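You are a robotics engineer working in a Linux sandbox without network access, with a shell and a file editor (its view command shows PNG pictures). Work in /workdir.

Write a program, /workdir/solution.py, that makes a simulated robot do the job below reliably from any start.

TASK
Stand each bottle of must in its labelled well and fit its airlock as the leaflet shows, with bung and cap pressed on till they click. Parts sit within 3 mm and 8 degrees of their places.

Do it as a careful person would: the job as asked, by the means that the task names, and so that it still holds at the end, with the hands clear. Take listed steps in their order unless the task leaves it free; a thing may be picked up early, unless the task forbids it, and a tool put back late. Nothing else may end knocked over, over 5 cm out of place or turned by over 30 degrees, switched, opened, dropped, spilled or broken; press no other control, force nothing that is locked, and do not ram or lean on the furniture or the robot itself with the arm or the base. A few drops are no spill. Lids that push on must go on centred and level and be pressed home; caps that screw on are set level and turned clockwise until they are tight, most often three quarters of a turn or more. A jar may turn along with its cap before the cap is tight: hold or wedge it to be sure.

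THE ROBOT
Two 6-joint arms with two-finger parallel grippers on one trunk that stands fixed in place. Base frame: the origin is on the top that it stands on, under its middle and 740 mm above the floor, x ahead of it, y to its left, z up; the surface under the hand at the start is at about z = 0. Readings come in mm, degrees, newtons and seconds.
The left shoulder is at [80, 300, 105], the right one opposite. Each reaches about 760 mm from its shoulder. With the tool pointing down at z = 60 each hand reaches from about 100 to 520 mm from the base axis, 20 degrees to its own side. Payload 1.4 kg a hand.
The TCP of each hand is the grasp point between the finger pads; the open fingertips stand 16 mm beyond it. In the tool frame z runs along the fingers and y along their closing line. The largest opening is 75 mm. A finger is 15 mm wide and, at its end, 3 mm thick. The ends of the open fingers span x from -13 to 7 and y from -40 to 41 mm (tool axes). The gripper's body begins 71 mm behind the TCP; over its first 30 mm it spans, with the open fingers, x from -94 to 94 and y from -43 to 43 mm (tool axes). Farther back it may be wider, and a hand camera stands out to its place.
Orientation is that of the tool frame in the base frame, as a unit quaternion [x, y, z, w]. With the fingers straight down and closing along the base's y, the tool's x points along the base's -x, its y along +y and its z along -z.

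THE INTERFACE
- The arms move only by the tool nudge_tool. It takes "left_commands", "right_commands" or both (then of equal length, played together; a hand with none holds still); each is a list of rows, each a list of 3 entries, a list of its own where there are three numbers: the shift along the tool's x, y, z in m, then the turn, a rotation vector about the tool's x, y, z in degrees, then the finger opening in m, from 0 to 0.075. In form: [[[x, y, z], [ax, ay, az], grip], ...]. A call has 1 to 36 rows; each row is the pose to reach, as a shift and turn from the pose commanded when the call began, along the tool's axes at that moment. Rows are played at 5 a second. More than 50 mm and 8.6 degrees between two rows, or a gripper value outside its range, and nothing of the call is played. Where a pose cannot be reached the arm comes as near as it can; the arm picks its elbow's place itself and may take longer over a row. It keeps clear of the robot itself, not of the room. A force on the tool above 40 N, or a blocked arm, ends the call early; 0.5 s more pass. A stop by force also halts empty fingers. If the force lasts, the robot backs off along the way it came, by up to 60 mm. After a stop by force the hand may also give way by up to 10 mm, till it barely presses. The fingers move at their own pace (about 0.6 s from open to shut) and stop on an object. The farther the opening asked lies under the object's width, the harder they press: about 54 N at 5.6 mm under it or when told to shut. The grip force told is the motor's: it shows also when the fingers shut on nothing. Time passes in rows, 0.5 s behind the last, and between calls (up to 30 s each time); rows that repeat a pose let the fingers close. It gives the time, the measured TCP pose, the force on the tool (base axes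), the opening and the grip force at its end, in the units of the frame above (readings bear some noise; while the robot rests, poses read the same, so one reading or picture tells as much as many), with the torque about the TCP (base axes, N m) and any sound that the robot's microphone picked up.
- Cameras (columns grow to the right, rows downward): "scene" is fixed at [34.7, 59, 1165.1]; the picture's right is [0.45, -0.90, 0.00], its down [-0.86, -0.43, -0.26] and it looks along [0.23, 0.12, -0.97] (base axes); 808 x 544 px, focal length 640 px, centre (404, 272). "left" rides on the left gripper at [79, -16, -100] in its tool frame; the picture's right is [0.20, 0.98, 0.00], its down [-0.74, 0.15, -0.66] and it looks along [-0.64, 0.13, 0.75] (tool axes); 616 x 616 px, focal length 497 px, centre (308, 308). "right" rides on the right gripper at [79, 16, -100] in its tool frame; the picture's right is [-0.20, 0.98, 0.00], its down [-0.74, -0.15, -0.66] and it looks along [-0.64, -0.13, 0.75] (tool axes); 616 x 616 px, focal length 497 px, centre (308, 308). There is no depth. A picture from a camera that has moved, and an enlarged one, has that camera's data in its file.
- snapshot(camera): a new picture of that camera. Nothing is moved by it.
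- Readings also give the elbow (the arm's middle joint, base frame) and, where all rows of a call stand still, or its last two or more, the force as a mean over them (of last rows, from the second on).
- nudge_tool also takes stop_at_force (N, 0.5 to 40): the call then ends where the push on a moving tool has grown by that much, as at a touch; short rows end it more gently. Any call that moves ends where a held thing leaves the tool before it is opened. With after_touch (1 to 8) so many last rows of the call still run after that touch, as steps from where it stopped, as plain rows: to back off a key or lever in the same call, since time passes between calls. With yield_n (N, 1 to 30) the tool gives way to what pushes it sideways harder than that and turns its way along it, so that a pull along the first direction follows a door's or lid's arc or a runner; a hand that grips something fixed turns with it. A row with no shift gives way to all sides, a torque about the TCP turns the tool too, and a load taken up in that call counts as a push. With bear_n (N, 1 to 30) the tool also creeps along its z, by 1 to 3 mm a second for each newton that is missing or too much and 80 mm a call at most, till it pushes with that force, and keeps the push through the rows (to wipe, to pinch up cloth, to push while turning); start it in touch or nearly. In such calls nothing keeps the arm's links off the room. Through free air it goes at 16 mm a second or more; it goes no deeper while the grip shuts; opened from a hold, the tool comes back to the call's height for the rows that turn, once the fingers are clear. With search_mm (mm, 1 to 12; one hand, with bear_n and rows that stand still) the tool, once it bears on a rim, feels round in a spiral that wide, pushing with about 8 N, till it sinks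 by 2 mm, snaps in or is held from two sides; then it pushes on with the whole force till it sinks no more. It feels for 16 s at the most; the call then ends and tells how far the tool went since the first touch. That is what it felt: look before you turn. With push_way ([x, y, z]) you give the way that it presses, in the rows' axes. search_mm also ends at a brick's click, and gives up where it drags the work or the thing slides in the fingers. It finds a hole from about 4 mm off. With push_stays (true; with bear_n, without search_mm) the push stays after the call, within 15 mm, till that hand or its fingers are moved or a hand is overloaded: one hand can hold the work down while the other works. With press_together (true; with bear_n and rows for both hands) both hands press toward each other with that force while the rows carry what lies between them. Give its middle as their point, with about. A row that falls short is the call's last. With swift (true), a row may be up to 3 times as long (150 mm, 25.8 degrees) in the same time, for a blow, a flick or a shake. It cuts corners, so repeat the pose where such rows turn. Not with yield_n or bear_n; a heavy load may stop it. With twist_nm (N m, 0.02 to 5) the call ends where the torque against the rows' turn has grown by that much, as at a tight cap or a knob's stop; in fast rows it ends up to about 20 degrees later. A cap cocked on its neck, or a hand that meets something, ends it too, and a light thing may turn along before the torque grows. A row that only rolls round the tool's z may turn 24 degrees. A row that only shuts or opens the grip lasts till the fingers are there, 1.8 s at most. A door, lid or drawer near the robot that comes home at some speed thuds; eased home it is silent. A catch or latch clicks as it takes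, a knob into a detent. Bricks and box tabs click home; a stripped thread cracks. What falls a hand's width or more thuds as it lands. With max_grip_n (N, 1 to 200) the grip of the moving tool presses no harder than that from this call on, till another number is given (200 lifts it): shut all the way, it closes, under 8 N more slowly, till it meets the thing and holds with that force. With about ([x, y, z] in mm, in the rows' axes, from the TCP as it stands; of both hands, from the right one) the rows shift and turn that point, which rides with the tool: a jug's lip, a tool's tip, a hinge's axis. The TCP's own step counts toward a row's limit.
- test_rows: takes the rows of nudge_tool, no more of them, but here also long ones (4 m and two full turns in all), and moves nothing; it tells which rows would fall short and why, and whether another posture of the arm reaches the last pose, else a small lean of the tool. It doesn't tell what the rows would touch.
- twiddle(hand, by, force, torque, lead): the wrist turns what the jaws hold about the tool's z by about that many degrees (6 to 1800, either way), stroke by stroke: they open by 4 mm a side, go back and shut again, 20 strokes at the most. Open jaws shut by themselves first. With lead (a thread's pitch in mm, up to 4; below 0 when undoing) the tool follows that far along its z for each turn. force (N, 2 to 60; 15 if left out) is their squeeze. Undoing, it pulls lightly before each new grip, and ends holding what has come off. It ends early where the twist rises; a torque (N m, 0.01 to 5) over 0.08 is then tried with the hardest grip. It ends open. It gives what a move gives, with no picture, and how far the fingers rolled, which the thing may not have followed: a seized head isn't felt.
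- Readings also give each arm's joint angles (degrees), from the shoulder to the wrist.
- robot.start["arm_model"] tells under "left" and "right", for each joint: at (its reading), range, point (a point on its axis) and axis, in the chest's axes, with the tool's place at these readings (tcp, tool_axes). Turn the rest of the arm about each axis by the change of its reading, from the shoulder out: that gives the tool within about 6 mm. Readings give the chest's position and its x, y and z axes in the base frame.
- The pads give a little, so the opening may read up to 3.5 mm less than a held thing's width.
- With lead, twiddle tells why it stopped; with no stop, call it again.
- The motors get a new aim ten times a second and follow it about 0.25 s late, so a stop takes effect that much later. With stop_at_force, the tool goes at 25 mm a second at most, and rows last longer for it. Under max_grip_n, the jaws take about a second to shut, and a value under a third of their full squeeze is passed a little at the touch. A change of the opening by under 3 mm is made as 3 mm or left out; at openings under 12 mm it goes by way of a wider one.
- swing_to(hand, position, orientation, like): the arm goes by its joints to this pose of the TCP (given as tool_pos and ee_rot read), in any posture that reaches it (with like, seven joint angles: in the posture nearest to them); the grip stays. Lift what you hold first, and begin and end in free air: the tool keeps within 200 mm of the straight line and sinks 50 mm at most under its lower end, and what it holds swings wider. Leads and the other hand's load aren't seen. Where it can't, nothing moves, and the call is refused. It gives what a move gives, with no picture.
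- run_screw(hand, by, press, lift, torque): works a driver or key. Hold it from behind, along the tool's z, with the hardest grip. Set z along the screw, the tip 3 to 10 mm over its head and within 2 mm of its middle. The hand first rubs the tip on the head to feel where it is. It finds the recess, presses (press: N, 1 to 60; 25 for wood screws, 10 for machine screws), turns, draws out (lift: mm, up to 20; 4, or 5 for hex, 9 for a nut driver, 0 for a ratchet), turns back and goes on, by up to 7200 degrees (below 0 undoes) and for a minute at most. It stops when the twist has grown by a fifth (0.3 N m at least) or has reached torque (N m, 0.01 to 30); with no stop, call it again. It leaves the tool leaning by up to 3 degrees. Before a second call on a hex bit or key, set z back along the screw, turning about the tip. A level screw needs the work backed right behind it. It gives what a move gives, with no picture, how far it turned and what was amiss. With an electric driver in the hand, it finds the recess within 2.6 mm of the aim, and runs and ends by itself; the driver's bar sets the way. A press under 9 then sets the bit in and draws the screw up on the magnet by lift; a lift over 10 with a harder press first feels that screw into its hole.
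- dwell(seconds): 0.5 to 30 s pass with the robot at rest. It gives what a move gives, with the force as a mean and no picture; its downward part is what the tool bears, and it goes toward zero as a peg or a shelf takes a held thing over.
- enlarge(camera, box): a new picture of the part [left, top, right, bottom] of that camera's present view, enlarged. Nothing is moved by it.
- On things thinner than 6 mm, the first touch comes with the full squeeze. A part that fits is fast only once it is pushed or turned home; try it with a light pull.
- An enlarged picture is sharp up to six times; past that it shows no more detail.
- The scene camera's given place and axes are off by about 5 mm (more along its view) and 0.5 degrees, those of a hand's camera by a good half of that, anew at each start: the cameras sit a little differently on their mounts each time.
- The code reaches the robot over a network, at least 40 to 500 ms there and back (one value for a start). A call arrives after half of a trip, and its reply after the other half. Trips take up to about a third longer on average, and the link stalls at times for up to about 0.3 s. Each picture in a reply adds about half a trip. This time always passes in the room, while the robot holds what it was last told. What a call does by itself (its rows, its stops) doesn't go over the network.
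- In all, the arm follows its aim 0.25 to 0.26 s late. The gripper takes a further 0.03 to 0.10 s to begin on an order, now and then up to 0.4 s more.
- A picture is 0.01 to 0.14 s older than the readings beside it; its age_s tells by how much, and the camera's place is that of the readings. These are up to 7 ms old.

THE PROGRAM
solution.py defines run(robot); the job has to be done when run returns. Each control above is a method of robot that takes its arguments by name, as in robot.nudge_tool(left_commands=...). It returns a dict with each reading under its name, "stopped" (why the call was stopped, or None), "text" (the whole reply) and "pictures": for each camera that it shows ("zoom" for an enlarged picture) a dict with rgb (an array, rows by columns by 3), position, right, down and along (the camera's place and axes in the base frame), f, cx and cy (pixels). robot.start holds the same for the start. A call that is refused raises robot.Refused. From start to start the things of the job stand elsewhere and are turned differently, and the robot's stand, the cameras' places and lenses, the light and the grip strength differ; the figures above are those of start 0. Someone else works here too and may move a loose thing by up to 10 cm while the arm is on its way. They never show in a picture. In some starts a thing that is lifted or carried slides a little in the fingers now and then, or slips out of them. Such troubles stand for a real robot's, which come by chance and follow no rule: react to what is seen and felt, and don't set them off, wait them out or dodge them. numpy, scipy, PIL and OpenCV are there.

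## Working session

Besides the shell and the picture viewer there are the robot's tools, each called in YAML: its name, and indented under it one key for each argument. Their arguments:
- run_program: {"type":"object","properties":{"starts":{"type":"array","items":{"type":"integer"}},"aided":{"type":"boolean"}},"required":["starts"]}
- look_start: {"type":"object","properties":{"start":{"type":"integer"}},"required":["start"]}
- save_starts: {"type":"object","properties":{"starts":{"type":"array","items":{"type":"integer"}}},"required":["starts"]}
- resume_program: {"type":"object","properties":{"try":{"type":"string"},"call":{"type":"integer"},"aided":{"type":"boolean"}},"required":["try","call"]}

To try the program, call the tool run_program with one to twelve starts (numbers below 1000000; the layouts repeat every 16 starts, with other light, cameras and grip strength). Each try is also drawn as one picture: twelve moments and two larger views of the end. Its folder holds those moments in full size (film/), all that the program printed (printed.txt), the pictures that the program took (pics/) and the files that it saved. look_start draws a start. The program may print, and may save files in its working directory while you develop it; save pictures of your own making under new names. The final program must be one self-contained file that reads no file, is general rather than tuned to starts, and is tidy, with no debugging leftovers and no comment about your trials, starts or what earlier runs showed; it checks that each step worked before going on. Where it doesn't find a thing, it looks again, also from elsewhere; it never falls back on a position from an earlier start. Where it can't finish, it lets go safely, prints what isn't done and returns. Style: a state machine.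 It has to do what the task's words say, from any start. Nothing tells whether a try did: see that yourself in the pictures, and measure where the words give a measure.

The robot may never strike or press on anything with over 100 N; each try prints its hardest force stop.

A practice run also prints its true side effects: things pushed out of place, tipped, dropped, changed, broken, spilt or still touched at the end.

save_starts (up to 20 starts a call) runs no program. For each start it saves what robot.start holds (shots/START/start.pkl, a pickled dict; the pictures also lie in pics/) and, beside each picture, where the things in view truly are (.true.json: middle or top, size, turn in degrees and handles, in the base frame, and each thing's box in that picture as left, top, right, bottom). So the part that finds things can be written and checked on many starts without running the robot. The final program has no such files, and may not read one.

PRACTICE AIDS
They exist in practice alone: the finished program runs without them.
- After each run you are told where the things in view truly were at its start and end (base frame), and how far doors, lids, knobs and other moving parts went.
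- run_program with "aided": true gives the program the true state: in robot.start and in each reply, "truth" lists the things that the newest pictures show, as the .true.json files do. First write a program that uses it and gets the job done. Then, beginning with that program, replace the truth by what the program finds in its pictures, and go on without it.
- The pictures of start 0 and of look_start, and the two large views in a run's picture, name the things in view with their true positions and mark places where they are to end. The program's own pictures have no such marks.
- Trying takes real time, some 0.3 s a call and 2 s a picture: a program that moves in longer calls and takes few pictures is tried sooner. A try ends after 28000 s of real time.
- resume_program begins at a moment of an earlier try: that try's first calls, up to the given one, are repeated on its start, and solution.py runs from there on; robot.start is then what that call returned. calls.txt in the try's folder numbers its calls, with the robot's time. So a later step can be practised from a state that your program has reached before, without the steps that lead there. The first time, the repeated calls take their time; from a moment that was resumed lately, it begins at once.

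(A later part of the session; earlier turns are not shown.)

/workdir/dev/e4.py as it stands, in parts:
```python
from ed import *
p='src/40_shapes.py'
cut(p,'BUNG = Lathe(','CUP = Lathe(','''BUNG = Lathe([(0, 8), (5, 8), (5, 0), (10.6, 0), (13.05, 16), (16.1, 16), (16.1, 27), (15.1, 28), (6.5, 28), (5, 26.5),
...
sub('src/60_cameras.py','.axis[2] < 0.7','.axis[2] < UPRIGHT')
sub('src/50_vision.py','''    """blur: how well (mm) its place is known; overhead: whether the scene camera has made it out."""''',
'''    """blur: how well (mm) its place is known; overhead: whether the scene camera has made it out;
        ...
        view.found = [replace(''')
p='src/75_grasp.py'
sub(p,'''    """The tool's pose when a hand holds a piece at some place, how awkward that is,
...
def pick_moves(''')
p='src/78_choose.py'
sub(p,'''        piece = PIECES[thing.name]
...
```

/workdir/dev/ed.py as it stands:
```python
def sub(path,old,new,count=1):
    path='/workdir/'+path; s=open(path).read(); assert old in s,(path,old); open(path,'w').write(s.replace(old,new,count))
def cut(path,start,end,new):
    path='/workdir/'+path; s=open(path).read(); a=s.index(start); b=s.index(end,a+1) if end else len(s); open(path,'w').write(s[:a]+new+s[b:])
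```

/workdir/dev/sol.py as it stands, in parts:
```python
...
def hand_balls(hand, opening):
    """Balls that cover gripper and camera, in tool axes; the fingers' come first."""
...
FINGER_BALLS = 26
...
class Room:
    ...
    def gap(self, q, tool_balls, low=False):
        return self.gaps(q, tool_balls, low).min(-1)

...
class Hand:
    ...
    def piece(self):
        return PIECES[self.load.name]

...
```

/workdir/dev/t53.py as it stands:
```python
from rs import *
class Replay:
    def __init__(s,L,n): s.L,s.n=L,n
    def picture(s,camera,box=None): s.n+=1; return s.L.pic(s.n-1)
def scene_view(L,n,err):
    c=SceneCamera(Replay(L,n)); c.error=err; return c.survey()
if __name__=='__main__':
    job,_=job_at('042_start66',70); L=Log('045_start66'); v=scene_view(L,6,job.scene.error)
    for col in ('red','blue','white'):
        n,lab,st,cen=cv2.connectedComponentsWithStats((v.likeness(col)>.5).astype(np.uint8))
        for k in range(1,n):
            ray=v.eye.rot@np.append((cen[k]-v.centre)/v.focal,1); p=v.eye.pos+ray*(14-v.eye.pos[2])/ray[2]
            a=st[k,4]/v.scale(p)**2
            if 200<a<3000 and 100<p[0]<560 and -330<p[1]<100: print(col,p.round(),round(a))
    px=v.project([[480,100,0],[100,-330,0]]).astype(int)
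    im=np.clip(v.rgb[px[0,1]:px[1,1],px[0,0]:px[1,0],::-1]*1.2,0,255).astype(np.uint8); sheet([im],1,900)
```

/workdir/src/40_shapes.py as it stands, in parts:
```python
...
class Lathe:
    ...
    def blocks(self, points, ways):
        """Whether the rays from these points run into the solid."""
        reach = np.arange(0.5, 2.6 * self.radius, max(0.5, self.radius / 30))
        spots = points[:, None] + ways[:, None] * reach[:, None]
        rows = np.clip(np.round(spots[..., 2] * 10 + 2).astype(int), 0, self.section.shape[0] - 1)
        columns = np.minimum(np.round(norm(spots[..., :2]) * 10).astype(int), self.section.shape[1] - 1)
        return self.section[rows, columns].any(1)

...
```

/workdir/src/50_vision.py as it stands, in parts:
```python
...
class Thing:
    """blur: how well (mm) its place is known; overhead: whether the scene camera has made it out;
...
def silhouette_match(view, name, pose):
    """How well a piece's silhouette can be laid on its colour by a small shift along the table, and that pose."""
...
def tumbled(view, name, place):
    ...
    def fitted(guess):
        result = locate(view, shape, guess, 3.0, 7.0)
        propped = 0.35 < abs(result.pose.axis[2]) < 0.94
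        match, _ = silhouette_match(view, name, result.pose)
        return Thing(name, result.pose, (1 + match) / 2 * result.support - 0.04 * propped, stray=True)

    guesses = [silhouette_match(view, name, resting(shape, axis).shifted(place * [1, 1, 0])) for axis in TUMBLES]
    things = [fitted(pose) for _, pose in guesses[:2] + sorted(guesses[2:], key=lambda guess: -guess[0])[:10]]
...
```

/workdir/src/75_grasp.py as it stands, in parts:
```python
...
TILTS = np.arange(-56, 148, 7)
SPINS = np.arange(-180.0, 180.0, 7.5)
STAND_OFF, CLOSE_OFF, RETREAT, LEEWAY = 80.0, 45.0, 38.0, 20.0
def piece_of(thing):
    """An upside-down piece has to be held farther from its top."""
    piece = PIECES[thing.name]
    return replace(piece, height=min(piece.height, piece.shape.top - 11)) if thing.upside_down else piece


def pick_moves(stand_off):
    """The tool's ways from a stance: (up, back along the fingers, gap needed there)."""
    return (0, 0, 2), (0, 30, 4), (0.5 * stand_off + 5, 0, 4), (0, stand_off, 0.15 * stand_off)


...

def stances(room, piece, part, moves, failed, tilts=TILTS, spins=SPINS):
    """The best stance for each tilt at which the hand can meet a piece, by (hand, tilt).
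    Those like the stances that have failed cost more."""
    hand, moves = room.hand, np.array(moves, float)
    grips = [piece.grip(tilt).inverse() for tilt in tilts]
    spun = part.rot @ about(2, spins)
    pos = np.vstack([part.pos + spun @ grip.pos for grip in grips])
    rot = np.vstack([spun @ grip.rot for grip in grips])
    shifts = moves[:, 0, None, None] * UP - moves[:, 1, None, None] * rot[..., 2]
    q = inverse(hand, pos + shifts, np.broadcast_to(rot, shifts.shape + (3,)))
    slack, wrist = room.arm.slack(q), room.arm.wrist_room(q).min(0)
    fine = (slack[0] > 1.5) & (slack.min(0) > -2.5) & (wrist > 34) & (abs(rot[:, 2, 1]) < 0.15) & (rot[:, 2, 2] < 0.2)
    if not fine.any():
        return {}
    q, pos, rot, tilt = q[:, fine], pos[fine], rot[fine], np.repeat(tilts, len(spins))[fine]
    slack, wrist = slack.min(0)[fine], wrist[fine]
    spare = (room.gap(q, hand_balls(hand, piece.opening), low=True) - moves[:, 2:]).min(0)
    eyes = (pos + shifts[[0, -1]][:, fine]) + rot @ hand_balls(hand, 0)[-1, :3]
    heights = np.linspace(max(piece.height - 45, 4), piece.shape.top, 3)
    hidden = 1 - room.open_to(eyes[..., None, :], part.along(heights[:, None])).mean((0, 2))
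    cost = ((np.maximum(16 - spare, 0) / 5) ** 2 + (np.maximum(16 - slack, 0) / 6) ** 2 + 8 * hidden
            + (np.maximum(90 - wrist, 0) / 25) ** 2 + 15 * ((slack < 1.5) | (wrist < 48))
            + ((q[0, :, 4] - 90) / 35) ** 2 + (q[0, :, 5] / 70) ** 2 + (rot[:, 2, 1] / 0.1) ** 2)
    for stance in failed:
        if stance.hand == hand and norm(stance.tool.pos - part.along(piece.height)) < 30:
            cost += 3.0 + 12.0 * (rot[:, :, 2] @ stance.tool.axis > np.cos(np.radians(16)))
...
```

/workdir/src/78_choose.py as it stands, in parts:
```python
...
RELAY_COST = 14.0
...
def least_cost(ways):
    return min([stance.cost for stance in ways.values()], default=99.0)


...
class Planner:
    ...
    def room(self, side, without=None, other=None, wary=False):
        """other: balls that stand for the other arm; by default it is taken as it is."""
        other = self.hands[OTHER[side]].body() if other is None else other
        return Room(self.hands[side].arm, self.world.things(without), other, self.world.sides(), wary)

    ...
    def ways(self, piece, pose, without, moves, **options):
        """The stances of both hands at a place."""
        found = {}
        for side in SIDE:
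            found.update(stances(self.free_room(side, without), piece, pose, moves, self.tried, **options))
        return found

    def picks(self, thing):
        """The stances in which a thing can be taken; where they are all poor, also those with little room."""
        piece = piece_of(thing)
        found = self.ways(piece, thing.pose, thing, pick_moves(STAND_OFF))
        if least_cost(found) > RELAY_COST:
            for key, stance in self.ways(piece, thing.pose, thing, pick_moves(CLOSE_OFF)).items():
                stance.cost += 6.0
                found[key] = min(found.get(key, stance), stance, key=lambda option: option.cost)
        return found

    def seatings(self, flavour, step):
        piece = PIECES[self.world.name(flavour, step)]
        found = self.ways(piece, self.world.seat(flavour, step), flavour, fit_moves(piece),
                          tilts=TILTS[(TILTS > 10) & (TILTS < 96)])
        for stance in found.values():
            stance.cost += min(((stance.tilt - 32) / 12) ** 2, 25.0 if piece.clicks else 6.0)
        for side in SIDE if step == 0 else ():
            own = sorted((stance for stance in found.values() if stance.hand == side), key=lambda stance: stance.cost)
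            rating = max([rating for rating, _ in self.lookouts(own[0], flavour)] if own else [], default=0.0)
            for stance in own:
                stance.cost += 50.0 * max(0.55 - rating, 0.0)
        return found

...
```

```bash
cd /workdir; cat src/70_plan.py; cat dev/trace.py dev/x6.py dev/x7.py; cat dev/build.py dev/ed.py
```

```text
# ---------------------------------------------------------------------------------------------
# Finding room for the arms
# ---------------------------------------------------------------------------------------------

REST = np.array([0.0, -30.0, 85.0, -10.0, 84.0, 6.0])
MAST = beads([0, 0, 20, 55], [-60, 0, 700, 40], 14)
ARMS_APART = 34.0
TRANSIT_GAPS = ((28.0, 0.2), (18.0, 0.08), (10.0, 0.02))
TALLEST, FRONT = 155.0, 550.0


def base_balls(hand):
    return beads([*arm_root(hand)[:2], 25, 42], [*arm_root(hand), 48], 3)


def keep_out(hand):
    """The space round an arm's base into which the robot does not let a hand."""
    x, y, _ = arm_root(hand)
    return np.vstack([beads([x, y, 25, 68], [x, y, 115, 68], 3), beads([x, y - 75, 10, 60], [x, y + 75, 10, 60], 2)])


def arm_balls(hand, q, every=1):
    """The balls of an arm and its open hand; every thins the hand's out."""
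    return np.column_stack(body_balls(hand, q, hand_balls(hand, WIDE_OPEN)[::every]))


def balls_of(shape, pose):
    """A row of balls that covers a turned shape."""
    if shape is BOTTLE:
        balls = np.vstack([beads([0, 0, 22, 36], [0, 0, 80, 34], 3), [[0, 0, 128, 20]]])
    else:
        end = min(shape.top / 2, 0.8 * shape.radius)
        balls = beads([0, 0, end, 1.1 * shape.radius], [0, 0, shape.top - end, 1.1 * shape.radius], 3)
    return np.hstack([pose.apply(balls[:, :3]), balls[:, 3:]])


class Room:
    """The obstacles for one arm: things, the table, the walls, the mast and the other arm."""

    def __init__(self, arm, things, other_balls, sides, wary):
        """wary: things may stand where the map has none, so the hand stays high and short of the leaflet."""
        self.arm, self.hand, self.sides, self.wary = arm, arm.hand, sides, wary
        self.balls = np.vstack([other_balls, MAST, keep_out(OTHER[arm.hand])])
        self.moving = np.arange(len(self.balls)) < len(other_balls)
        self.blocks = [thing for thing in things if isinstance(thing.shape, Block)]
        posts = [[0.0, 0.0, 50.0, 40.0]]
        for thing in things:
            if thing.shape is RACK:
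                posts += [[*thing.pose.apply([x, 0, 0])[:2], 13, 30] for x in (-70, 0, 70)]
            elif thing in self.blocks:
                continue
            elif thing.lying:
                posts += [[x, y, r, z + r] for x, y, z, r in balls_of(thing.shape, thing.pose)]
            elif thing.shape is BOTTLE:
                posts += [[*thing.middle[:2], r, thing.pose.pos[2] + top] for r, top in ((30, 102), (17, 142))]
            else:
                posts.append([*thing.middle[:2], thing.shape.radius, thing.pose.pos[2] + thing.shape.top])
        self.posts = np.array(posts, float)

    def distances(self, centres, margin=4.0):
        """From each point to each obstacle other than the table; margin widens the other arm."""
        x, y, z = (centres[..., k, None].astype(np.float32) for k in range(3))
        px, py, radius, top = self.posts.T.astype(np.float32)
        out, up = np.hypot(x - px, y - py) - radius, z - top
        found = [np.where(np.minimum(out, up) > 0, np.hypot(out, up), np.maximum(out, up))]
        bx, by, bz, radius = (self.balls + np.outer(self.moving, [0, 0, 0, margin])).T.astype(np.float32)
        found.append((np.sqrt((x - bx) ** 2 + (y - by) ** 2 + (z - bz) ** 2) - radius).min(-1, keepdims=True))
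        for thing in self.blocks:
            local = thing.pose.local(centres)
            over = abs(local) - thing.shape.size * [0.5, 0.5, 1.0]
            distance = norm(np.maximum(over, 0)) + np.minimum(over.max(-1), 0)
            if thing.shape is EASEL:
                foot, top = easel_face([0], (0, 1))
                distance = np.maximum(distance, (local - foot) @ np.cross([1, 0, 0], unit(top - foot)))
            found.append(distance[..., None])
        return np.concatenate(found + [np.minimum(self.sides[1] - y, y - self.sides[0])], -1, dtype=np.float32)

    def gaps(self, q, tool_balls, low=False):
        """The gaps between an arm with joint angles (..., 6) and each obstacle, the table and itself.
        low lets fingers and load near the table."""
        centres, radii = body_balls(self.hand, q, tool_balls)
        count, upper = len(tool_balls), slice(len(tool_balls), len(tool_balls) + 5)
        floor = centres[..., 2] - radii + 4
        if low:
            floor[..., :FINGER_BALLS] += 22 * (tool_balls[:FINGER_BALLS, 2] > -25)
        if self.wary:
            floor[..., :count] = np.minimum(floor - TALLEST, FRONT - centres[..., 0] - radii)[..., :count]
        base = keep_out(self.hand)
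        own = np.concatenate([np.broadcast_to(base[:, :3], centres.shape[:-2] + (len(base), 3)), centres[..., upper, :]], -2)
        apart = norm(centres[..., :count, None, :] - own[..., None, :, :]) - radii[:count, None]
        apart = (apart - np.concatenate([base[:, 3], radii[upper]])).min((-1, -2))
        around = (self.distances(centres, ARMS_APART) - radii[:, None].astype(np.float32)).min(-2)
        return np.concatenate([around, np.stack([floor.min(-1), apart], -1)], -1)

    def gap(self, q, tool_balls, low=False):
        return self.gaps(q, tool_balls, low).min(-1)

    def open_to(self, eyes, points):
        """Whether the points (..., 3) are in plain sight of the eyes (..., 3)."""
        return np.all([self.distances(points + share * (eyes - points)).min(-1) > 0
                       for share in np.linspace(0.06, 0.9, 9)], 0)


def between(start, goal, step=3.0):
    return np.linspace(start, goal, int(abs(goal - start).max() / step) + 2)


def route(room, start, goal, tool_balls, upright, widest, widening):
    """Joint corners from start to goal through free air (a lazily checked road map), or None.
    upright: a direction in tool axes that has to keep pointing up, or None.
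    The gap that it keeps grows from those at its ends by widening for each mm, up to widest.
    Where the map has an end inside an obstacle, that excuses only what is near there."""
    hand, random = room.hand, np.random.default_rng(int(widest))
    ends = [forward(hand, q) for q in (start, goal)]
    end_gaps = [np.clip(gaps - 20, gaps.min(), max(gaps.min(), 3.0)) for gaps in room.gaps(np.array([start, goal]), tool_balls)]
    least_offset = min(room.arm.wrist_room(np.array([start, goal])).min() - 3, 40.0)

    def free(q):
        pos, rot = links(hand, q)[3]
        wanted = np.min([np.minimum(gaps - 3 + widening * norm(pos - end.pos)[:, None], widest)
                         for end, gaps in zip(ends, end_gaps)], 0)
        fine = (room.gaps(q, tool_balls) > wanted).all(1) & (room.arm.wrist_room(q) > least_offset)
        return fine if upright is None else fine & ((rot @ upright)[:, 2] > np.cos(np.radians(14)))

    count = 500
    bearing, far = random.uniform(-110, 110, count), random.uniform(170, 520, count)
    spots = arm_root(hand) + (level(bearing) * far).T + UP * random.uniform(60, 330, (count, 1))
    if upright is None:
        turns = tool_rot(bearing + random.normal(0, 15, count), random.uniform(25, 90, count))
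    else:
        turns = tool_rot(bearing + random.normal(0, 20, count), np.degrees(np.arctan2(-upright[0], -upright[2])))
    nodes = [inverse(hand, spots, turns)]
    for end in ends:
        inward = unit((arm_root(hand) - end.pos) * [1, 1, 0])
        moves = lattice((-40, 0, 40, 90), [0], (30, 60, 100, 150, 200))
        nodes.insert(0, inverse(hand, end.pos + moves[:, :1] * inward + moves * UP, np.tile(end.rot, (len(moves), 1, 1))))
    nodes = np.vstack(nodes)
    nodes = nodes[room.arm.usable(nodes)]
    nodes = np.vstack([start, goal, nodes[free(nodes)][:160]])
    lengths = norm((nodes[:, None] - nodes) * [1.5, 1.2, 1, 0.6, 0.5, 0.3]) + 8
    checked = set()
    for _ in range(600):
        total, previous = dijkstra(lengths, indices=1, return_predecessors=True)
        if np.isinf(total[0]):
            return None
        path = [0]
        while path[-1] != 1:
            path.append(previous[path[-1]])
        for a, b in zip(path, path[1:]):
            if (a, b) not in checked and not free(between(nodes[a], nodes[b])).all():
                lengths[a, b] = lengths[b, a] = 0.0
                break
            checked.add((a, b))
        else:
            return nodes[path]
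    return None


def timed(corners, speed):
    """Rows along the corners that ease in and out at each; speed is in degrees a row."""
    rows = []
    for start, goal in zip(corners, corners[1:]):
        count = int(1.3 * (abs(goal - start) * [1.2, 1.2, 1.2, 0.8, 0.7, 0.7]).max() / speed) + 2
        share = np.arange(1, count + 1) / count
        rows += list(start + (share - 0.6 * np.sin(2 * np.pi * share) / (2 * np.pi))[:, None] * (goal - start))
    return np.array(rows)


def viewpoints(room, camera, points, rises, facing=None, weights=None):
    """Joint angles from which a hand's camera sees most of the points, best first, each with its rating.
    rises: the range of the camera's elevation; facing: the normal of the face on which the points lie;
    weights: what each point counts, where they lie too far apart for one view."""
    random, count = np.random.default_rng(1), 12000
    bearing = random.uniform(-180, 180, count) if facing is None else heading(facing) + random.uniform(-75, 75, count)
    rot = tool_rot(bearing + 180, 90 - random.uniform(*rises, count)) @ about(2, random.uniform(-180, 180, count))
    away, far = -rot[:, :, 2], random.uniform(260, 450, count)
    rot = rot @ about(1, random.uniform(12, 28, count))
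    shares = np.full(len(points), 1 / len(points)) if weights is None else weights / weights.sum()
    eyes = far[:, None] * away + (points.mean(0) if weights is None else random.choice(points, count, p=shares))
    tcp = eyes - rot @ camera.mount.pos
    q = inverse(room.hand, tcp, rot)
    fine = np.flatnonzero(room.arm.usable(q, 6.0) & (tcp[:, 2] > room.wary * (TALLEST + 45)))[:500]
    fine = fine[room.gap(q[fine], hand_balls(room.hand, WIDE_OPEN)) > 35]
    q, eyes, rot = q[fine], eyes[fine], rot[fine]
    lens = camera.lens(Pose(np.zeros(3)))
    pixels = lens.project((points - eyes[:, None]) @ rot + camera.mount.pos)
    seen = lens.inside(pixels, 30) & (pixels[..., 1] < lens.project(FINGERTIP)[1] - 20) & (norm(points - eyes[:, None]) < 560)
    seen[seen] = room.open_to(np.broadcast_to(eyes[:, None], seen.shape + (3,))[seen],
                              np.broadcast_to(points, seen.shape + (3,))[seen])
    squareness = 1.0 if facing is None else np.clip(away[fine] @ facing / 0.55, 0, 1)
    ratings = seen @ shares * squareness * (1 - far[fine] / 3000 - (abs(q[:, 5]) + abs(q[:, 4] - 90)) / 1500)
    return [(ratings[k], q[k]) for k in np.argsort(-ratings)]


# ---- development tracing ----
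import os, functools
NM={'bottle holder':'holder','airlock holder':'rack','leaflet':'leaflet','rubber bung':'bung','airlock cup':'cup','airlock bell':'bell','airlock cap':'cap','plum must bottle':'plum','grape must bottle':'grape','quince must bottle':'quince'}
def print(*a): builtins.print(*a); say('PRINT',*a)
_last=[None,None]; _depth=[0]; JOB=[None]
def shape_name(s):
    for n in ('BOTTLE','BUNG','CUP','BELL','CAP','HOLDER'):
        if s is globals()[n]: return n
    return '~'+shape_name(s.solid)
def _drawn(f):
    def g(view,shape,pose,*a,**k):
        _depth[0]+=1
        try: r=f(view,shape,pose,*a,**k)
        finally: _depth[0]-=1
        if _depth[0]==0:
            if _last[0] is not view.rgb: _last[:]=view.rgb,np.clip(view.rgb[...,::-1]*1.2,0,255).astype(np.uint8)
            im=_last[1]; px=traced(view,shape,r.pose,max(9/view.scale(r.pose.pos),.3))[1]
            for p in px[view.shows(px)]: cv2.circle(im,tuple(np.round(p*8).astype(int).tolist()),9,(0,255,0),-1,cv2.LINE_AA,3)
            o=im[::-1,::-1].copy(); cv2.putText(o,'s%.2f'%r.support,(5,50),0,.7,(0,255,255),2); os.makedirs('fit',exist_ok=True); cv2.imwrite('fit/%04d.jpg'%_N[0],o)
            c=shape.pivot
            say('    fit',shape_name(shape),'s%.2f v%.2f'%(r.support,r.sight),'at',r.pose.along(c).round(1),'lean',np.degrees(r.pose.axis[:2]).round(1),'moved %.1f %.1f'%(norm(r.pose.along(c)-pose.along(c)),angle_between(r.pose.axis,pose.axis)))
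        return r
    return g
locate=_drawn(locate); track=_drawn(track)
def _after(cls,name,note):
    f=getattr(cls,name)
    @functools.wraps(f)
    def g(self,*a,**k):
        r=f(self,*a,**k); note(self,r,*a,**k); return r
    setattr(cls,name,g)
def _state(name):
    f=getattr(Job,name)
    @functools.wraps(f)
    def g(self):
        JOB[0]=self; say('STATE',name,'t=%.0f'%self.link.readings['time_s'])
        if name=='choose': snap(self)
        if name=='calibrate' and DUMP: dump_views(self)
        if name==STOP_AT[0] and STOP_AT[1](self): return None
        return f(self)
    setattr(Job,name,g)
def _enc(o):
    if isinstance(o,Pose): return ('P',o.pos,o.rot)
    if isinstance(o,Thing): return ('T',o.name,_enc(o.pose),o.quality,o.blur,o.overhead,o.stray)
    return {k:_enc(v) for k,v in o.items()} if isinstance(o,dict) else [_enc(v) for v in o] if isinstance(o,(list,tuple)) else o
def _dec(o):
    if isinstance(o,tuple): return Pose(*o[1:]) if o[0]=='P' else Thing(o[1],_dec(o[2]),*o[3:])
    return {k:_dec(v) for k,v in o.items()} if isinstance(o,dict) else [_dec(v) for v in o] if isinstance(o,list) else o
def snap(job):
    os.makedirs('state',exist_ok=True)
    H={s:[{k:v for k,v in vars(o).items() if k not in('link','arm','camera')} for o in (h,h.arm,h.camera)] for s,h in job.hands.items()}
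    pickle.dump(_enc([H,vars(job.world),job.hand.side,job.scene.error]),open('state/%04d.pkl'%_N[0],'wb'))
def restore(job,path):
    H,W,side,err=_dec(pickle.load(open(path,'rb')))
    for s,h in job.hands.items():
        for o,d in zip((h,h.arm,h.camera),H[s]): vars(o).update(d)
        h.camera.error=h.arm.zero
    vars(job.world).update(W); job.hand=job.hands[side]; job.scene.error=err
def dump_views(job):
    V=[dict(src='scene' if not v.close else v.camera.arm.hand,told=_enc(v.told),joints=v.joints,rgb=v.rgb.astype(np.float16),hidden=np.packbits(v.hidden>0),optics=(v.focal,v.centre,v.size)) for v in job.views]
    pickle.dump(V,open('views.pkl','wb'))
for _n in ('prepare','survey','explore','calibrate','search','read_wells','choose','fetch','carry','insert','centre','press','release','verify','lay_down','lift_clear','back_off','finish','look_again','give_up'):
    if hasattr(Job,_n): _state(_n)
def _map(W): return ' '.join('%s%s(%d,%d)%.2f'%(t.name,'~'*int(t.lying),*t.middle[:2],t.quality) for t in [W.holder]+W.others if t)
_prev=[[]]
def _reviewed(W,r,view):
    now=[t for t in [W.holder]+W.others if t]; old=_prev[0]
    new=[t for t in now if not any(n==t.name and norm(m-t.middle)<8 for n,m in old)]; gone=[(n,m) for n,m in old if not any(n==t.name and norm(m-t.middle)<8 for t in now)]
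    say('  map +',' '.join('%s%s(%d,%d)%.2f'%(t.name,'~'*int(t.lying),*t.middle[:2],t.quality) for t in new),'-',' '.join('%s(%d,%d)'%(n,*m[:2]) for n,m in gone),'missing',W.missing())
    _prev[0]=[(t.name,t.middle) for t in now]
    im=np.clip(view.rgb[...,::-1],0,255).astype(np.uint8).copy(); im[view.hidden>0]=im[view.hidden>0]//4*3
    for t in now:
        p=view.project(t.middle).astype(int)
        if abs(p).max()<5000: cv2.putText(im,'%s%.1f'%(t.name[:3],t.quality),(int(p[0]),int(p[1])),0,.8,(0,255,0),2)
    os.makedirs('map',exist_ok=True); cv2.imwrite('map/%04d.jpg'%_N[0],im,[1,70])
_after(World,'review',_reviewed)
_adj=adjust
def adjust(cams,views):
    _adj(cams,views); say('  ADJUST',JOB[0].world.leaflet and JOB[0].world.leaflet.pose.pos,*[c.error.round(1) for c in cams],[len(v.found) for v in views])
_after(Planner,'choose',lambda s,m,*a: say('  MOVE',None if m is None else '%s %s %s tilt %d cost %.1f+%.1f -> %s %s'%(m.thing.name,m.thing.middle.round(),m.pick.hand,m.pick.tilt,m.pick.cost,m.put.cost,m.flavour,m.goal.pos.round())))
_after(Hand,'measure',lambda s,r,*a,**k: say('  measure',r,'opening',s.arm.opening))
_after(Hand,'shut',lambda s,r,*a: say('  shut',s.arm.opening,s.arm.reading('grasp_force'),'lever',s.arm.lever))
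_after(Hand,'push',lambda s,r,site,F: say('  push',F,s.arm.reading('contact_force'),s.arm.opening))
_after(Hand,'inspect',lambda s,r,name,site: say('  INSPECT',name,site.miss(r[0],PIECES[name].shown.above)[0],site.beside(r[0])[:2] if name in FLAVOURS else '','ang %.1f'%angle_between(r[0].axis,site.pose.axis),r[1]))
_after(Site,'beside',lambda s,r,*a: say('  beside',r))
_after(Arm,'trim',lambda s,r,point,goal,*a: say('    trim',(s.pose.apply(point)-goal).round(1)))
_after(HandCamera,'calibrate',lambda s,r: say('  calib',s.support,s.mount.pos))
_after(World,'read_wells',lambda s,r,*a: say('  wells',s.wells))
_after(Arm,'stroke',lambda s,r,q,way,F: say('  stroke',F,s.reading('contact_force'),s.opening))
_after(Hand,'find',lambda s,r,t: say('  FOUND',t.name,(r.along(t.shape.pivot)-t.pose.along(t.shape.pivot)).round(1),'lean',np.degrees(r.axis[:2]).round(1),'blur %.1f'%t.blur))
_sp=World.spot
def _spot(W,view):
    _depth[0]+=1
    try: _sp(W,view)
    finally: _depth[0]-=1
World.spot=_spot
_fo=could_hold
def could_hold(view,pose,fl):
    yaw=np.array([heading(pose.pos-view.eye.pos)]); foot=pose.along(90)-90*UP
    say('  flavour',fl,[[round(float(rating(view,KINDS[f].probes[k:k+1],foot[None],yaw,False)[0]),2) for f in FLAVOURS] for k in (1,0)]); return _fo(view,pose,fl)
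RESUME=None; DUMP=False; STOP_AT=(None,None)
def new_job(robot):
    if 'scene' not in robot.start.get('pictures',{}): robot.start.setdefault('pictures',{})['scene']=robot.snapshot(camera='scene')['pictures']['scene']
    return Job(robot)
def run(robot):
    job=new_job(robot)
    try:
        if RESUME:
            restore(job,'/workdir/runs/'+RESUME+'.pkl'); job.prepare=job.choose
        job.run()
    except Exception:
        import traceback; say(traceback.format_exc()); raise
    finally: save_log(robot)
DUMP=True
KEEP_PICS=True
def run(robot):
    job=new_job(robot); JOB[0]=job
    try:
        restore(job,'/workdir/runs/042_start66/state/0070.pkl'); W=job.world; rnd=np.random.default_rng(0)
        for name,pitch,high in [('cap',100,150),('cap',60,220),('cap',0,250),('bung',100,120),('bung',60,200),('bung',0,250),('bell',70,60),('bell',100,160),('bell',0,220),('cup',90,200)]:
            try:
                opts=[(s.cost+abs(s.tilt-14)/7,t,s) for t in W.loose(name) for s in job.planner.picks(t).values()]
                _,t,s=min(opts,key=lambda o:o[0]); job.move=Move(t,s,s,None,None,0); job.fetch()
                h=job.hand; spot=np.array([rnd.uniform(250,420),SIDE[h.side]*rnd.uniform(-60,60)-120,high])
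                az=heading(spot-arm_root(h.side)); tool=Pose(spot,tool_rot(az,min(s.tilt+pitch,88 if high>140 else 60)))
                job.travel(h,h.arm.solve(tool)); h.let_go(); job.link.call('dwell',seconds=2)
                say('DROPPED',name,spot)
            except Setback as e:
                say('FAILED',name,e); job.hand.let_go()
        job.look_down(); T=[t for t in truth(job.link) if NM.get(t['name'].rstrip(' 0123456789')) in('cap','bung','bell') or 'bell' in t['name'] or 'cap' in t['name'] or 'bung' in t['name']]
        say('TRUTH',T)
        for t in T:
            p=np.array(t['centre'],float)
            for rank,facing in ((0,level(150)),(0,level(-110))):
                v=job.look_from(SIDE,p+arc(15,0,count=4),(35,70),rank,wary=False,facing=facing)
                if v is not None:
                    job.hand.camera.look(p+lattice((-40,40),(-40,40),(-10,30))); say('CLOSE',t['name'],p)
    except Exception:
        import traceback; say(traceback.format_exc()); raise
    finally: save_log(robot)
import glob,sys
def build(tail=None,out='/workdir/solution.py'):
    s=''.join(open(f).read() for f in sorted(glob.glob('/workdir/src/*.py')))
    if tail: s+='\n\n'+''.join(open('/workdir/dev/'+t).read()+'\n' for t in tail)
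    open(out,'w').write(s.rstrip()+'\n')
if __name__=='__main__':
    build(None,'/workdir/dev/sol.py'); build(sys.argv[1:] or None)
def sub(path,old,new,count=1):
    path='/workdir/'+path; s=open(path).read(); assert old in s,(path,old); open(path,'w').write(s.replace(old,new,count))
def cut(path,start,end,new):
    path='/workdir/'+path; s=open(path).read(); a=s.index(start); b=s.index(end,a+1) if end else len(s); open(path,'w').write(s[:a]+new+s[b:])
```

```bash
cd /workdir; cat src/20_kin.py | sed -n 60,128p; cat src/30_arm.py
```

```text
    fore = norm(FOREARM)
    cosine = (out ** 2 + high ** 2 - UPPER_ARM ** 2 - fore ** 2) / (2 * UPPER_ARM * fore)
    bend = np.arccos(np.where(abs(cosine) <= 1, cosine, np.nan))
    shoulder = np.degrees(np.arctan2(out, high)
                          - np.arctan2(fore * np.sin(bend), UPPER_ARM + fore * np.cos(bend)))
    elbow = np.degrees(bend + np.arctan2(-FOREARM[0], FOREARM[2]))
    return np.stack([-side * yaw, shoulder, elbow, pitch - shoulder - elbow,
                     90.0 - side * np.degrees(np.arctan2(-rest[..., 1, 2], rest[..., 2, 2])),
                     -side * np.degrees(np.arctan2(-rest[..., 0, 1], rest[..., 0, 0]))], -1)


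def joint_room(q):
    """Degrees left to the nearest joint limit; a nearly straight elbow counts as a limit."""
    room = np.minimum(q - LIMITS[:, 0], LIMITS[:, 1] - q).min(-1)
    return np.nan_to_num(np.minimum(room, (q[..., 2] - 26.0) / 2), nan=-99.0)


def wrist_offset(hand, q):
    """How far ahead of the arm's first axis its wrist lies; the arm is hard to steer near zero."""
    pivot, wrist = links(hand, q)[2]
    ahead = about(2, -SIDE[hand] * q[..., 0])[..., 0]
    return ((pivot + WRIST * wrist[..., 2] - arm_root(hand)) * ahead).sum(-1)


def jacobian(hand, q):
    """Shift (mm) and turn (degrees) of the tool for one degree of each joint."""
    here = forward(hand, q)
    pos, rot = links(hand, q + 0.01 * np.eye(6))[3]
    return np.hstack([pos - here.pos, turn_vector(rot @ here.rot.T)]).T / 0.01


def beads(start, end, count):
    """A row of balls (x, y, z, radius) from one ball to another."""
    return np.linspace(np.array(start, float), np.array(end, float), count)


def hand_balls(hand, opening):
    """Balls that cover gripper and camera, in tool axes; the fingers' come first."""
    balls = []
    for sign in (1, -1):
        y = opening / 2
        finger = np.vstack([beads([-1, y + 1.5, 11, 5], [-1, y + 4, -8, 8], 4),
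                            beads([-6, y + 8, -20, 11], [-10, y + 22, -54, 19], 3),
                            beads([-17, y + 4, -6, 7], [-48, y + 13, -38, 14], 4),
                            beads([-42, y + 24, -60, 19], [-84, y + 22, -63, 20], 2)])
        balls.append(finger * [1, sign, 1, 1])
    balls += [beads([x, -36, -80, 20], [x, 36, -80, 20], 4) for x in (-10, -44, -78)]
    side = -16 * SIDE[hand]
    balls += [beads([-44, 0, -110, 33], [-44, 0, -166, 35], 3), [[-80, 0, -102, 22]],
              beads([5, side / 4, -112, 9], [58, side, -108, 9], 4), [[83, side, -105, 20]]]
    return np.vstack(balls)


FINGER_BALLS = 26
ARM_BALLS = (beads([0, 0, 60, 40], [0, 0, 264, 48], 6),
             np.vstack([[[-35, 0, 15, 50], [-72, -26, 0, 36], [-72, 26, 0, 36]],
                        beads([-60, 0, 55, 40], [-60, 0, 245, 42], 6)]),
             np.array([[-38, 0, 74, 38], [-78, 0, 74, 38], [0, 0, 35, 40]], float))


def body_balls(hand, q, tool_balls):
    """Centres (..., n, 3) and radii (n) of the balls of a hand, followed by those of its arm."""
    frames = links(hand, q)
    groups = list(zip((frames[3],) + frames[:3], (tool_balls,) + ARM_BALLS))
    centres = [origin[..., None, :] + balls[:, :3] @ np.swapaxes(axes, -1, -2)
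               for (origin, axes), balls in groups]
    return np.concatenate(centres, -2), np.concatenate([balls[:, 3] for _, balls in groups])


# ---------------------------------------------------------------------------------------------
# Moving the arms
# ---------------------------------------------------------------------------------------------

class Setback(Exception):
    """A step did not work out; the job looks again and takes it up anew."""


class NoWay(Setback):
    """No route was found; nothing has moved."""


class Link:
    """The robot's controls, with the latest readings kept."""

    def __init__(self, robot):
        self.robot = robot
        self.readings = robot.start
        self.clicks = 0

    def call(self, control, **arguments):
        try:
            reply = getattr(self.robot, control)(**arguments)
        except self.robot.Refused as refusal:
            raise Setback(f"{control} was refused: {refusal}") from refusal
        if "left_tool_pos" in reply:
            self.readings = reply
        self.clicks += any(sound in str(reply.get("heard")) for sound in ("snap", "click"))
        return reply

    def picture(self, camera, box=None):
        if box is None:
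            return self.call("snapshot", camera=camera)["pictures"][camera]
        return self.call("enlarge", camera=camera, box=[int(b) for b in box])["pictures"]["zoom"]


class Arm:
    """One arm. Its joints lie a constant angle (zero) off their readings. They also stop short of their
    aim by friction and hang off it under load; both are learnt from the readings and added to the commands."""

    FRICTION = np.array([0.4, 0.8, 0.65, 0.9, 0.55, 0.7])
    SCATTER = np.array([0.1, 0.2, 0.28, 0.15, 0.1, 0.1])
    MOST_SAG = np.array([0.5, 1.0, 1.0, 1.0, 0.5, 0.5])
    STIFFNESS = np.array([80.0, 80.0, 80.0, 10.0, 10.0, 10.0]) * 1000 * np.radians(1) ** 2
    ROWS = 36

    def __init__(self, link, hand):
        self.link, self.hand = link, hand
        self.aim = self.read_pose
        self.grip = WIDE_OPEN
        self.zero, self.sag = np.zeros(6), np.zeros(6)
        self.weight, self.lever = 0.0, np.zeros(3)
        self.friction = self.FRICTION.copy()
        self.doubt = np.tile(np.diag([0.5, 0.04]), (6, 1, 1))

    def reading(self, name):
        return self.link.readings[f"{self.hand}_{name}"]

    @property
    def read_pose(self):
        return Pose(np.array(self.reading("tool_pos")), Rotation.from_quat(self.reading("ee_rot")).as_matrix())

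    @property
    def read_joints(self):
        coarse = np.delete(self.reading("joint angles"), 2)
        fine = self.solve(self.read_pose)
        return fine if np.all(abs(fine - coarse) < 0.4) else coarse

    @property
    def pose(self):
        return correction(self.hand, self.read_joints, self.zero) @ self.read_pose

    @property
    def joints(self):
        q = self.solve(self.pose)
        return q if np.isfinite(q).all() else self.read_joints + self.zero

    @property
    def opening(self):
        return self.reading("opening")

    def solve(self, pose):
        return inverse(self.hand, pose.pos, pose.rot)

    def as_read(self, q):
        """The readings that go with true joint angles."""
        return self.solve(forward(self.hand, q).shifted(drift(self.hand, self.zero))) - self.zero

    def slack(self, q):
        return np.minimum(joint_room(q), joint_room(self.as_read(q)))

    def wrist_room(self, q):
        return np.nan_to_num(np.minimum(wrist_offset(self.hand, q), wrist_offset(self.hand, self.as_read(q))))

    def usable(self, q, slack=3.0):
        return (self.slack(q) > slack) & (self.wrist_room(q) > 48)

    def rows(self, start, poses):
        steps = [start.inverse() @ pose for pose in poses]
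        return {f"{self.hand}_commands":
                [[(step.pos / 1000).tolist(), turn_vector(step.rot).tolist(), self.grip / 1000] for step in steps]}

    def play(self, poses, **options):
        """Commands the poses in turn; raises if the arm is stopped short of the last."""
        path, last = [], self.aim
        for pose in poses:
            distance, angle = last.apart(pose)
            count = int(max(distance / 45, angle / 8)) + 1
            path += [last.towards(pose, (k + 1) / count) for k in range(count)]
            last = pose
        for first in range(0, len(path), self.ROWS):
            chunk = path[first:first + self.ROWS]
            reply = self.link.call("nudge_tool", **self.rows(self.aim, chunk), **options)
            self.aim = chunk[-1]
            if reply["stopped"] or "out of reach" in reply["text"]:
                self.rest()
                if "blocked" not in str(reply["stopped"]) or self.read_pose.apart(path[-1])[0] > 20:
                    raise Setback(f"the {self.hand} arm was stopped: {reply['stopped'] or 'out of reach'}")
                return

    def rest(self):
        """Commands the arm to stay where it is. After a stop, only a swing tells for sure what is commanded."""
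        self.aim = self.command(self.joints)
        with suppress(Setback):
            self.link.call("swing_to", hand=self.hand, position=self.aim.pos.tolist(), like=self.reading("joint angles"),
                           orientation=Rotation.from_matrix(self.aim.rot).as_quat().tolist())

    def hold(self, rows=3, **options):
        self.play([self.aim] * rows, **options)

    def set_grip(self, opening, **options):
        self.grip = float(np.clip(opening, 0.0, WIDE_OPEN))
        self.hold(2, **options)

    def carry(self, weight):
        """Bears this weight (N) from the next command on."""
        self.doubt[1:4, 0, 0] += 0.2 * abs(weight - self.weight)
        self.sag *= abs(weight - self.weight) < 1.0
        self.weight = weight

    def give(self, q, force):
        """How far the joints yield to a force on the thing in the hand."""
        slopes = jacobian(self.hand, q)
        moment = np.cross(forward(self.hand, q).rot @ self.lever, force)
        return (force @ slopes[:3] + moment @ np.radians(slopes[3:])) / self.STIFFNESS

    def command(self, q, resistance=0.0):
        """The pose to ask for so that the joints rest at q while the thing in the hand meets a resistance (N)."""
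        aim = self.as_read(q) - self.sag - self.give(q, resistance - self.weight * UP)
        if np.isnan(aim).any():
            raise Setback(f"the {self.hand} arm cannot reach there")
        return forward(self.hand, np.clip(aim, *LIMITS.T))

    def follow(self, path, free=True):
        """Takes the joints through the rows of path, each pushed past its friction.
        free: nothing is touched on the way, so that the miss at its end may be learnt from."""
        path = np.asarray(path)
        start = self.joints
        steps = np.diff(np.vstack([start, path]), axis=0)
        ways = np.zeros_like(steps)
        for k, step in enumerate(steps):
            ways[k] = np.where(abs(step) > 0.02, np.sign(step), ways[k - 1] if k else 0.0)
        ways *= abs(path - start).max(0) > 0.06
        aims = list(path + ways * self.friction)
        aims += [aims[-1]] * 3 + [path[-1]]
        self.play([self.command(q) for q in aims])
        if free:
            self.learn(ways[-1], self.joints - path[-1], abs(steps).sum(0).max())

    def learn(self, ways, miss, travel):
        """A Kalman step on each moved joint's sag and friction. A wide miss has some other cause."""
        most = self.MOST_SAG + 0.3 * abs(self.give(self.joints, self.weight * UP))
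        self.doubt += np.diag([0.002 + min(0.02 * travel, 0.5) ** 2, 0.001])
        for j in np.flatnonzero(ways) if np.all(abs(miss) < most + 1.5) else ():
            sense = np.array([1.0, -ways[j]])
            gain = self.doubt[j] @ sense / (sense @ self.doubt[j] @ sense + self.SCATTER[j] ** 2)
            change = gain * np.clip(miss[j], -most[j], most[j])
            self.sag[j] += change[0]
            self.friction[j] = np.clip(self.friction[j] + change[1], 0.1, 2.5)
            self.doubt[j] -= np.outer(gain, sense @ self.doubt[j])
        self.sag = np.clip(self.sag, -most, most)

    def line(self, goal, step=12.0):
        """Joint rows for a straight move of the tool that eases in and out."""
        here = self.pose
        distance, angle = here.apart(goal)
        count = int(1.3 * max(distance / step, 4 * angle / step)) + 1
        shares = 0.5 - 0.5 * np.cos(np.pi * np.arange(1, count + 1) / count)
        path = np.array([self.solve(here.towards(goal, share)) for share in shares])
        if self.slack(path).min() < min(self.slack(self.joints), 0.0) - 3.0:
            raise Setback(f"the {self.hand} arm cannot reach along that line")
        return path

    def glide(self, goal, step=12.0, free=True):
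        self.follow(self.line(goal, step), free)

    def trim(self, point, goal, free=True):
        """Brings a point of the tool closer to goal. Each joint that moves adds its own scatter, so as
        few of them move as will do."""
        weights = np.array([1.0, 1.0, 0.35, 0.4, 0.4, 0.2])
        for _ in range(3):
            q, tool = self.joints, self.pose
            slopes = jacobian(self.hand, q)
            slopes[:3] += np.cross(np.radians(slopes[3:]).T, tool.rot @ point).T
            slopes, miss = weights[:, None] * slopes, weights * np.append(goal - tool.apply(point), np.zeros(3))
            best, change = miss @ miss - 0.15, None
            for size in (1, 2, 3):
                for moved in map(list, itertools.combinations(range(5), size)):
                    step = np.zeros(6)
                    step[moved] = np.linalg.lstsq(slopes[:, moved], miss, rcond=None)[0]
                    left = np.square(slopes @ step - miss).sum() + np.square(slopes[:, moved] * self.SCATTER[moved]).sum() / 2
                    if left < best and self.slack(q + step) > -0.5:
                        best, change = left, step
            if change is None:
                return
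            self.follow([q + change], free)

    def bear(self, q, resistance=0.0):
        self.play([self.command(q, resistance)] * 4)

    def stroke(self, q, way, force):
        """One push with this force (N) against a resistance from way, which builds up and eases off again."""
        ramp = list(np.linspace(8.0, force, int((force - 8) / 3.2) + 2))
        self.play([self.command(q, share * way) for share in ramp + [force] * 4 + ramp[::-1] + ramp[:1]])
```

```bash
cd /workdir; cat dev/t54.py dev/t57.py dev/t58.py dev/rs.py
```

```text
from t53 import *
import time
L=Log('046_start66'); job,_=job_at('042_start66',70)
N=[15, 21, 27, 32, 38, 45, 50, 56, 62, 67, 74, 82, 87, 94, 100, 105, 111, 117]
T=[t for t in (('bung',455,-63),('bung',327,-60),('cap',292,-34),('cap',225,-74),('bell',422,-61),('bell',385,-207)) for _ in range(3)]
def hview(n):
    job.link.readings=L.readings(n); return job.hands[L.L[n][1]['camera']].camera.view(L.pic(n))
if __name__=='__main__':
  ims=[]
  for n,(name,x,y) in zip(N,T):
    v=hview(n); t0=time.time(); t=tumbled(v,name,np.array([x,y,0.]))
    print(n,name,'%.2f'%t.quality,t.middle.round(),'lean %.0f yaw %.0f'%(angle_between(t.pose.axis,UP),heading(t.pose.axis)),'%.1fs'%(time.time()-t0))
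    ims.append(draw(v,[(t.shape,t.pose)]))
  sheet(ims,6,250)
from t53 import *
import time
def look(job,L,n):
    job.link.readings=L.readings(n); job.scene.link=Replay(L,n); return job.look(job.scene)
def show(W): print('  ',' '.join('%s%s(%d,%d,%d)%.2f'%(t.name,'*'*t.stray+('~%.0f/%.0f'%(angle_between(t.pose.axis,UP),heading(t.pose.axis)) if t.lying else ''),*t.middle,t.quality) for t in [W.holder]+W.others if t),W.missing())
if __name__=='__main__':
    for d in ([0,0,0],[10,40,0],[-60,-70,0]):
        job,L=job_at('042_start66',614); W=job.world; W.holder.pose=W.holder.pose.shifted(d); W.fallen.add('bell')
        v=look(job,L,615); t0=time.time(); W.review(v); print(d,[(t.name,round(t.quality,2)) for t in v.found],time.time()-t0); show(W)
        if not any(d):
            for t in W.loose('bell'): print({k:round(s.cost,1) for k,s in job.planner.picks(t).items()}); m=job.planner.choose(['grape'],3); print(m and (m.pick.hand,m.pick.tilt,m.cost,m.flavour))
    job,_=job_at('042_start66',70); L=Log('046_start66'); W=job.world; W.fallen={'bung','cap','bell','cup'}
    W.others=[t for t in W.others if not(t.name=='cap' and t.middle[1]>-360 and t.middle[1]<-300 and 0)]
    n=[n for n,(c,k,r) in L.L.items() if c=='snapshot' and k['camera']=='scene'][-1]
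    v=look(job,L,n); t0=time.time(); W.review(v); print(time.time()-t0); show(W)
from t57 import *
job,_=job_at('042_start66',70); L=Log('046_start66'); W=job.world
n=[n for n,(c,k,r) in L.L.items() if c=='snapshot' and k['camera']=='scene'][-1]
v=look(job,L,n); items=[]
for name,x,y in (('cap',225,-73),('bell',384,-207),('bell',203,-219),('cap',291,-33),('bung',328,-60)):
    t=tumbled(v,name,np.array([x,y,0.])); print(name,t.quality,silhouette_match(v,name,t.pose)[0],t.middle,t.pose.axis); items.append((t.shape,t.pose))
im=draw(v,[],flip=False); im[v.hidden>0]//=2
px=v.project([[420,0,0],[170,-260,0]]).astype(int); im=cv2.resize(im[px[0,1]:px[1,1],px[0,0]:px[1,0]],None,fx=3,fy=3)
for s,p in items:
    for q in traced(v,s,p,1.5)[1]: cv2.circle(im,tuple(((q-px[0]+.5)*3).astype(int).tolist()),1,(0,255,0),-1)
cv2.imwrite('v/a.png',im)
# holder with stacks
for run,n in (('042_start66',614),):
    job,L=job_at(run,n); v=look(job,L,n+1); print([(t.quality,t.middle) for t in detect(v,[KINDS['holder']],TABLE,0.1)])
    W=job.world; W.fallen.add('bell'); W.review(v); t=W.loose('bell')[0]
    for side in SIDE:
        room=job.planner.free_room(side,t); piece=piece_of(t)
        for tilt in (0,14,28,42,56,70,84):
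          for spin in (0,180):
            g=piece.grip(tilt).inverse(); tool=t.pose@Pose(np.zeros(3),about(2,spin))@g; q=inverse(side,tool.pos,tool.rot)
            if np.isfinite(q).all() and joint_room(q)>-5: G=room.gaps(q,hand_balls(side,piece.opening),True); print(side,tilt,spin,tool.axis,q.round(),joint_room(q).round(),G.min().round(1),G.argmin(),len(G))
# a Job rebuilt offline from a try's saved state and readings
from off import *
from types import SimpleNamespace as NS
src=open('/workdir/dev/trace.py').read()
exec(src[src.index('def _enc'):src.index('def snap')]+src[src.index('def restore'):src.index('def dump_views')])
ST=pickle.load(open('/workdir/shots/0/start.pkl','rb'))
def job_at(run,n):
    L=Log(run); robot=NS(start=ST,Refused=KeyError,snapshot=lambda camera:ST)
    job=Job(robot); f=max(f for f in glob.glob(L.dir+'/state/*.pkl') if int(f[-8:-4])<=n)
    restore(job,f); job.link.readings=L.readings(n); return job,L
def nearest(job,h):
    a=job.hands[h].body(1); b=job.hands[OTHER[h]].body(1); d=norm(a[:,None,:3]-b[:,:3])-a[:,None,3]-b[:,3]
    i,j=np.unravel_index(d.argmin(),d.shape); return d.min(),i,len(a),a[i],j,b[j]
```

```bash
cd /workdir/dev; cat > e70.py <<'EOF'
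from ed import *
sub('src/40_shapes.py','np.arange(0.5, 2.6 * self.radius, max(0.5, self.radius / 30))','np.arange(0.5, max(2.6 * self.radius, 40.0), max(0.5, self.radius / 30))')
sub('src/50_vision.py','''        match, _ = silhouette_match(view, name, result.pose)
        return Thing(name, result.pose, (1 + match) / 2 * result.support - 0.04 * propped, stray=True)
''','''        match, _ = silhouette_match(view, name, result.pose)
        merit = (1 + match) / 2 * (0.2 + 0.8 * result.support) * min(result.sight / 0.8, 1.0)
        return Thing(name, result.pose, merit - 0.04 * propped, stray=True)
''')
sub('src/75_grasp.py','''def stances(room, piece, part, moves, failed, tilts=TILTS, spins=SPINS):
    """The best stance for each tilt at which the hand can meet a piece, by (hand, tilt).
    Those like the stances that have failed cost more."""
    hand, moves = room.hand, np.array(moves, float)
''','''def stances(room, piece, part, moves, failed, tilts=TILTS, spins=SPINS, brush=0.0):
    """The best stance for each tilt at which the hand can meet a piece, by (hand, tilt).
    Those like the stances that have failed cost more. brush: how much of their margin the fingers may give up."""
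    hand, moves = room.hand, np.array(moves, float)
    balls = hand_balls(hand, piece.opening)
    balls[:FINGER_BALLS, 3] -= brush
''')
sub('src/75_grasp.py','room.gap(q, hand_balls(hand, piece.opening), low=True)','room.gap(q, balls, low=True)')
sub('src/75_grasp.py','rot @ hand_balls(hand, 0)[-1, :3]','rot @ balls[-1, :3]')
cut('src/78_choose.py','''        piece = piece_of(thing)
        found = self.ways(piece, thing.pose, thing, pick_moves(STAND_OFF))''','''    def seatings''','''        piece, found = piece_of(thing), {}
        rounds = [(STAND_OFF, 0.0, 0.0), (CLOSE_OFF, 0.0, 6.0), (CLOSE_OFF, 7.0, 20.0)]
        for stand_off, brush, extra in rounds[:2 + thing.stray]:
            if least_cost(found) > RELAY_COST + 5 * brush:
                for key, stance in self.ways(piece, thing.pose, thing, pick_moves(stand_off), brush=brush).items():
                    stance.cost += extra
                    found[key] = min(found.get(key, stance), stance, key=lambda option: option.cost)
        return found

''')
EOF
python3 e70.py; cd /workdir; python3 dev/build.py devlog.py trace.py x6.py; export OMP_NUM_THREADS=1 OPENBLAS_NUM_THREADS=1; (python3 dev/t54.py > /tmp/a.txt 2>&1 &) ; python3 dev/t57.py; sleep 5; cat /tmp/a.txt
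```

```text
[0, 0, 0] [('rack', np.float64(0.88)), ('cap', np.float64(0.77)), ('cap', np.float64(0.77)), ('cap', np.float64(0.63)), ('bell', np.float64(0.81))] 0.7206258773803711
   holder(285,134,19)0.97 rack(514,-132,4)0.88 cup~90/-119(136,-181,17)0.46 bell*~42/7(587,59,18)0.81 cap(220,-350,12)0.95 cap(229,-59,12)0.95 cap(398,-388,12)0.95 []
{('left', np.int64(84)): np.float64(27.3), ('left', np.int64(98)): np.float64(27.2), ('left', np.int64(91)): np.float64(27.3), ('right', np.int64(98)): np.float64(30.6)}
None
[10, 40, 0] [('rack', np.float64(0.88)), ('cap', np.float64(0.77)), ('cap', np.float64(0.77)), ('cap', np.float64(0.63)), ('bell', np.float64(0.81)), ('bell', np.float64(0.49))] 1.159409761428833
   holder(295,174,19)0.97 rack(514,-132,4)0.88 cup~90/-119(136,-181,17)0.46 bell*~42/7(587,59,18)0.81 bell*~55/-175(340,33,17)0.49 cap(220,-350,12)0.95 cap(229,-59,12)0.95 cap(398,-388,12)0.95 []
[-60, -70, 0] [('rack', np.float64(0.88)), ('cap', np.float64(0.77)), ('cap', np.float64(0.77)), ('bell', np.float64(0.81)), ('bell', np.float64(0.48)), ('bell', np.float64(0.5))] 1.5838241577148438
   holder(225,64,19)0.97 rack(514,-132,4)0.88 cup~90/-119(136,-181,17)0.46 bell*~42/7(587,59,18)0.81 bell*~53/-169(340,33,17)0.50 bell*(327,262,16)0.48 cap(220,-350,12)0.95 cap(229,-59,12)0.95 cap(398,-388,12)0.95 []
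7.848707437515259
   holder(285,134,19)0.97 rack(514,-132,4)0.78 plum(412,81,71)0.47 grape(507,276,71)0.69 quince(280,509,71)0.66 bung(305,361,14)0.94 bung(411,282,14)0.93 bung*~180/157(328,-60,14)0.74 bung*~90/84(453,-64,16)0.73 bung*(287,-34,14)0.49 bung(112,133,14)0.45 cup(430,-284,32)0.83 cup(509,-103,32)0.83 cup*~90/28(273,-192,17)0.79 cup(131,-187,32)0.66 cup~90/-119(136,-181,17)0.46 bell(201,-217,16)0.95 bell(391,194,16)0.95 bell*~90/-33(423,-61,9)0.83 bell*~20/145(379,-195,18)0.57 bell(374,-95,16)0.48 cap(220,-350,12)0.95 cap(398,-389,12)0.95 cap*~180/-47(291,-33,12)0.81 cap*(225,-73,12)0.59 cap(229,-59,12)0.47 cap*~59/12(452,-59,23)0.45 []
```

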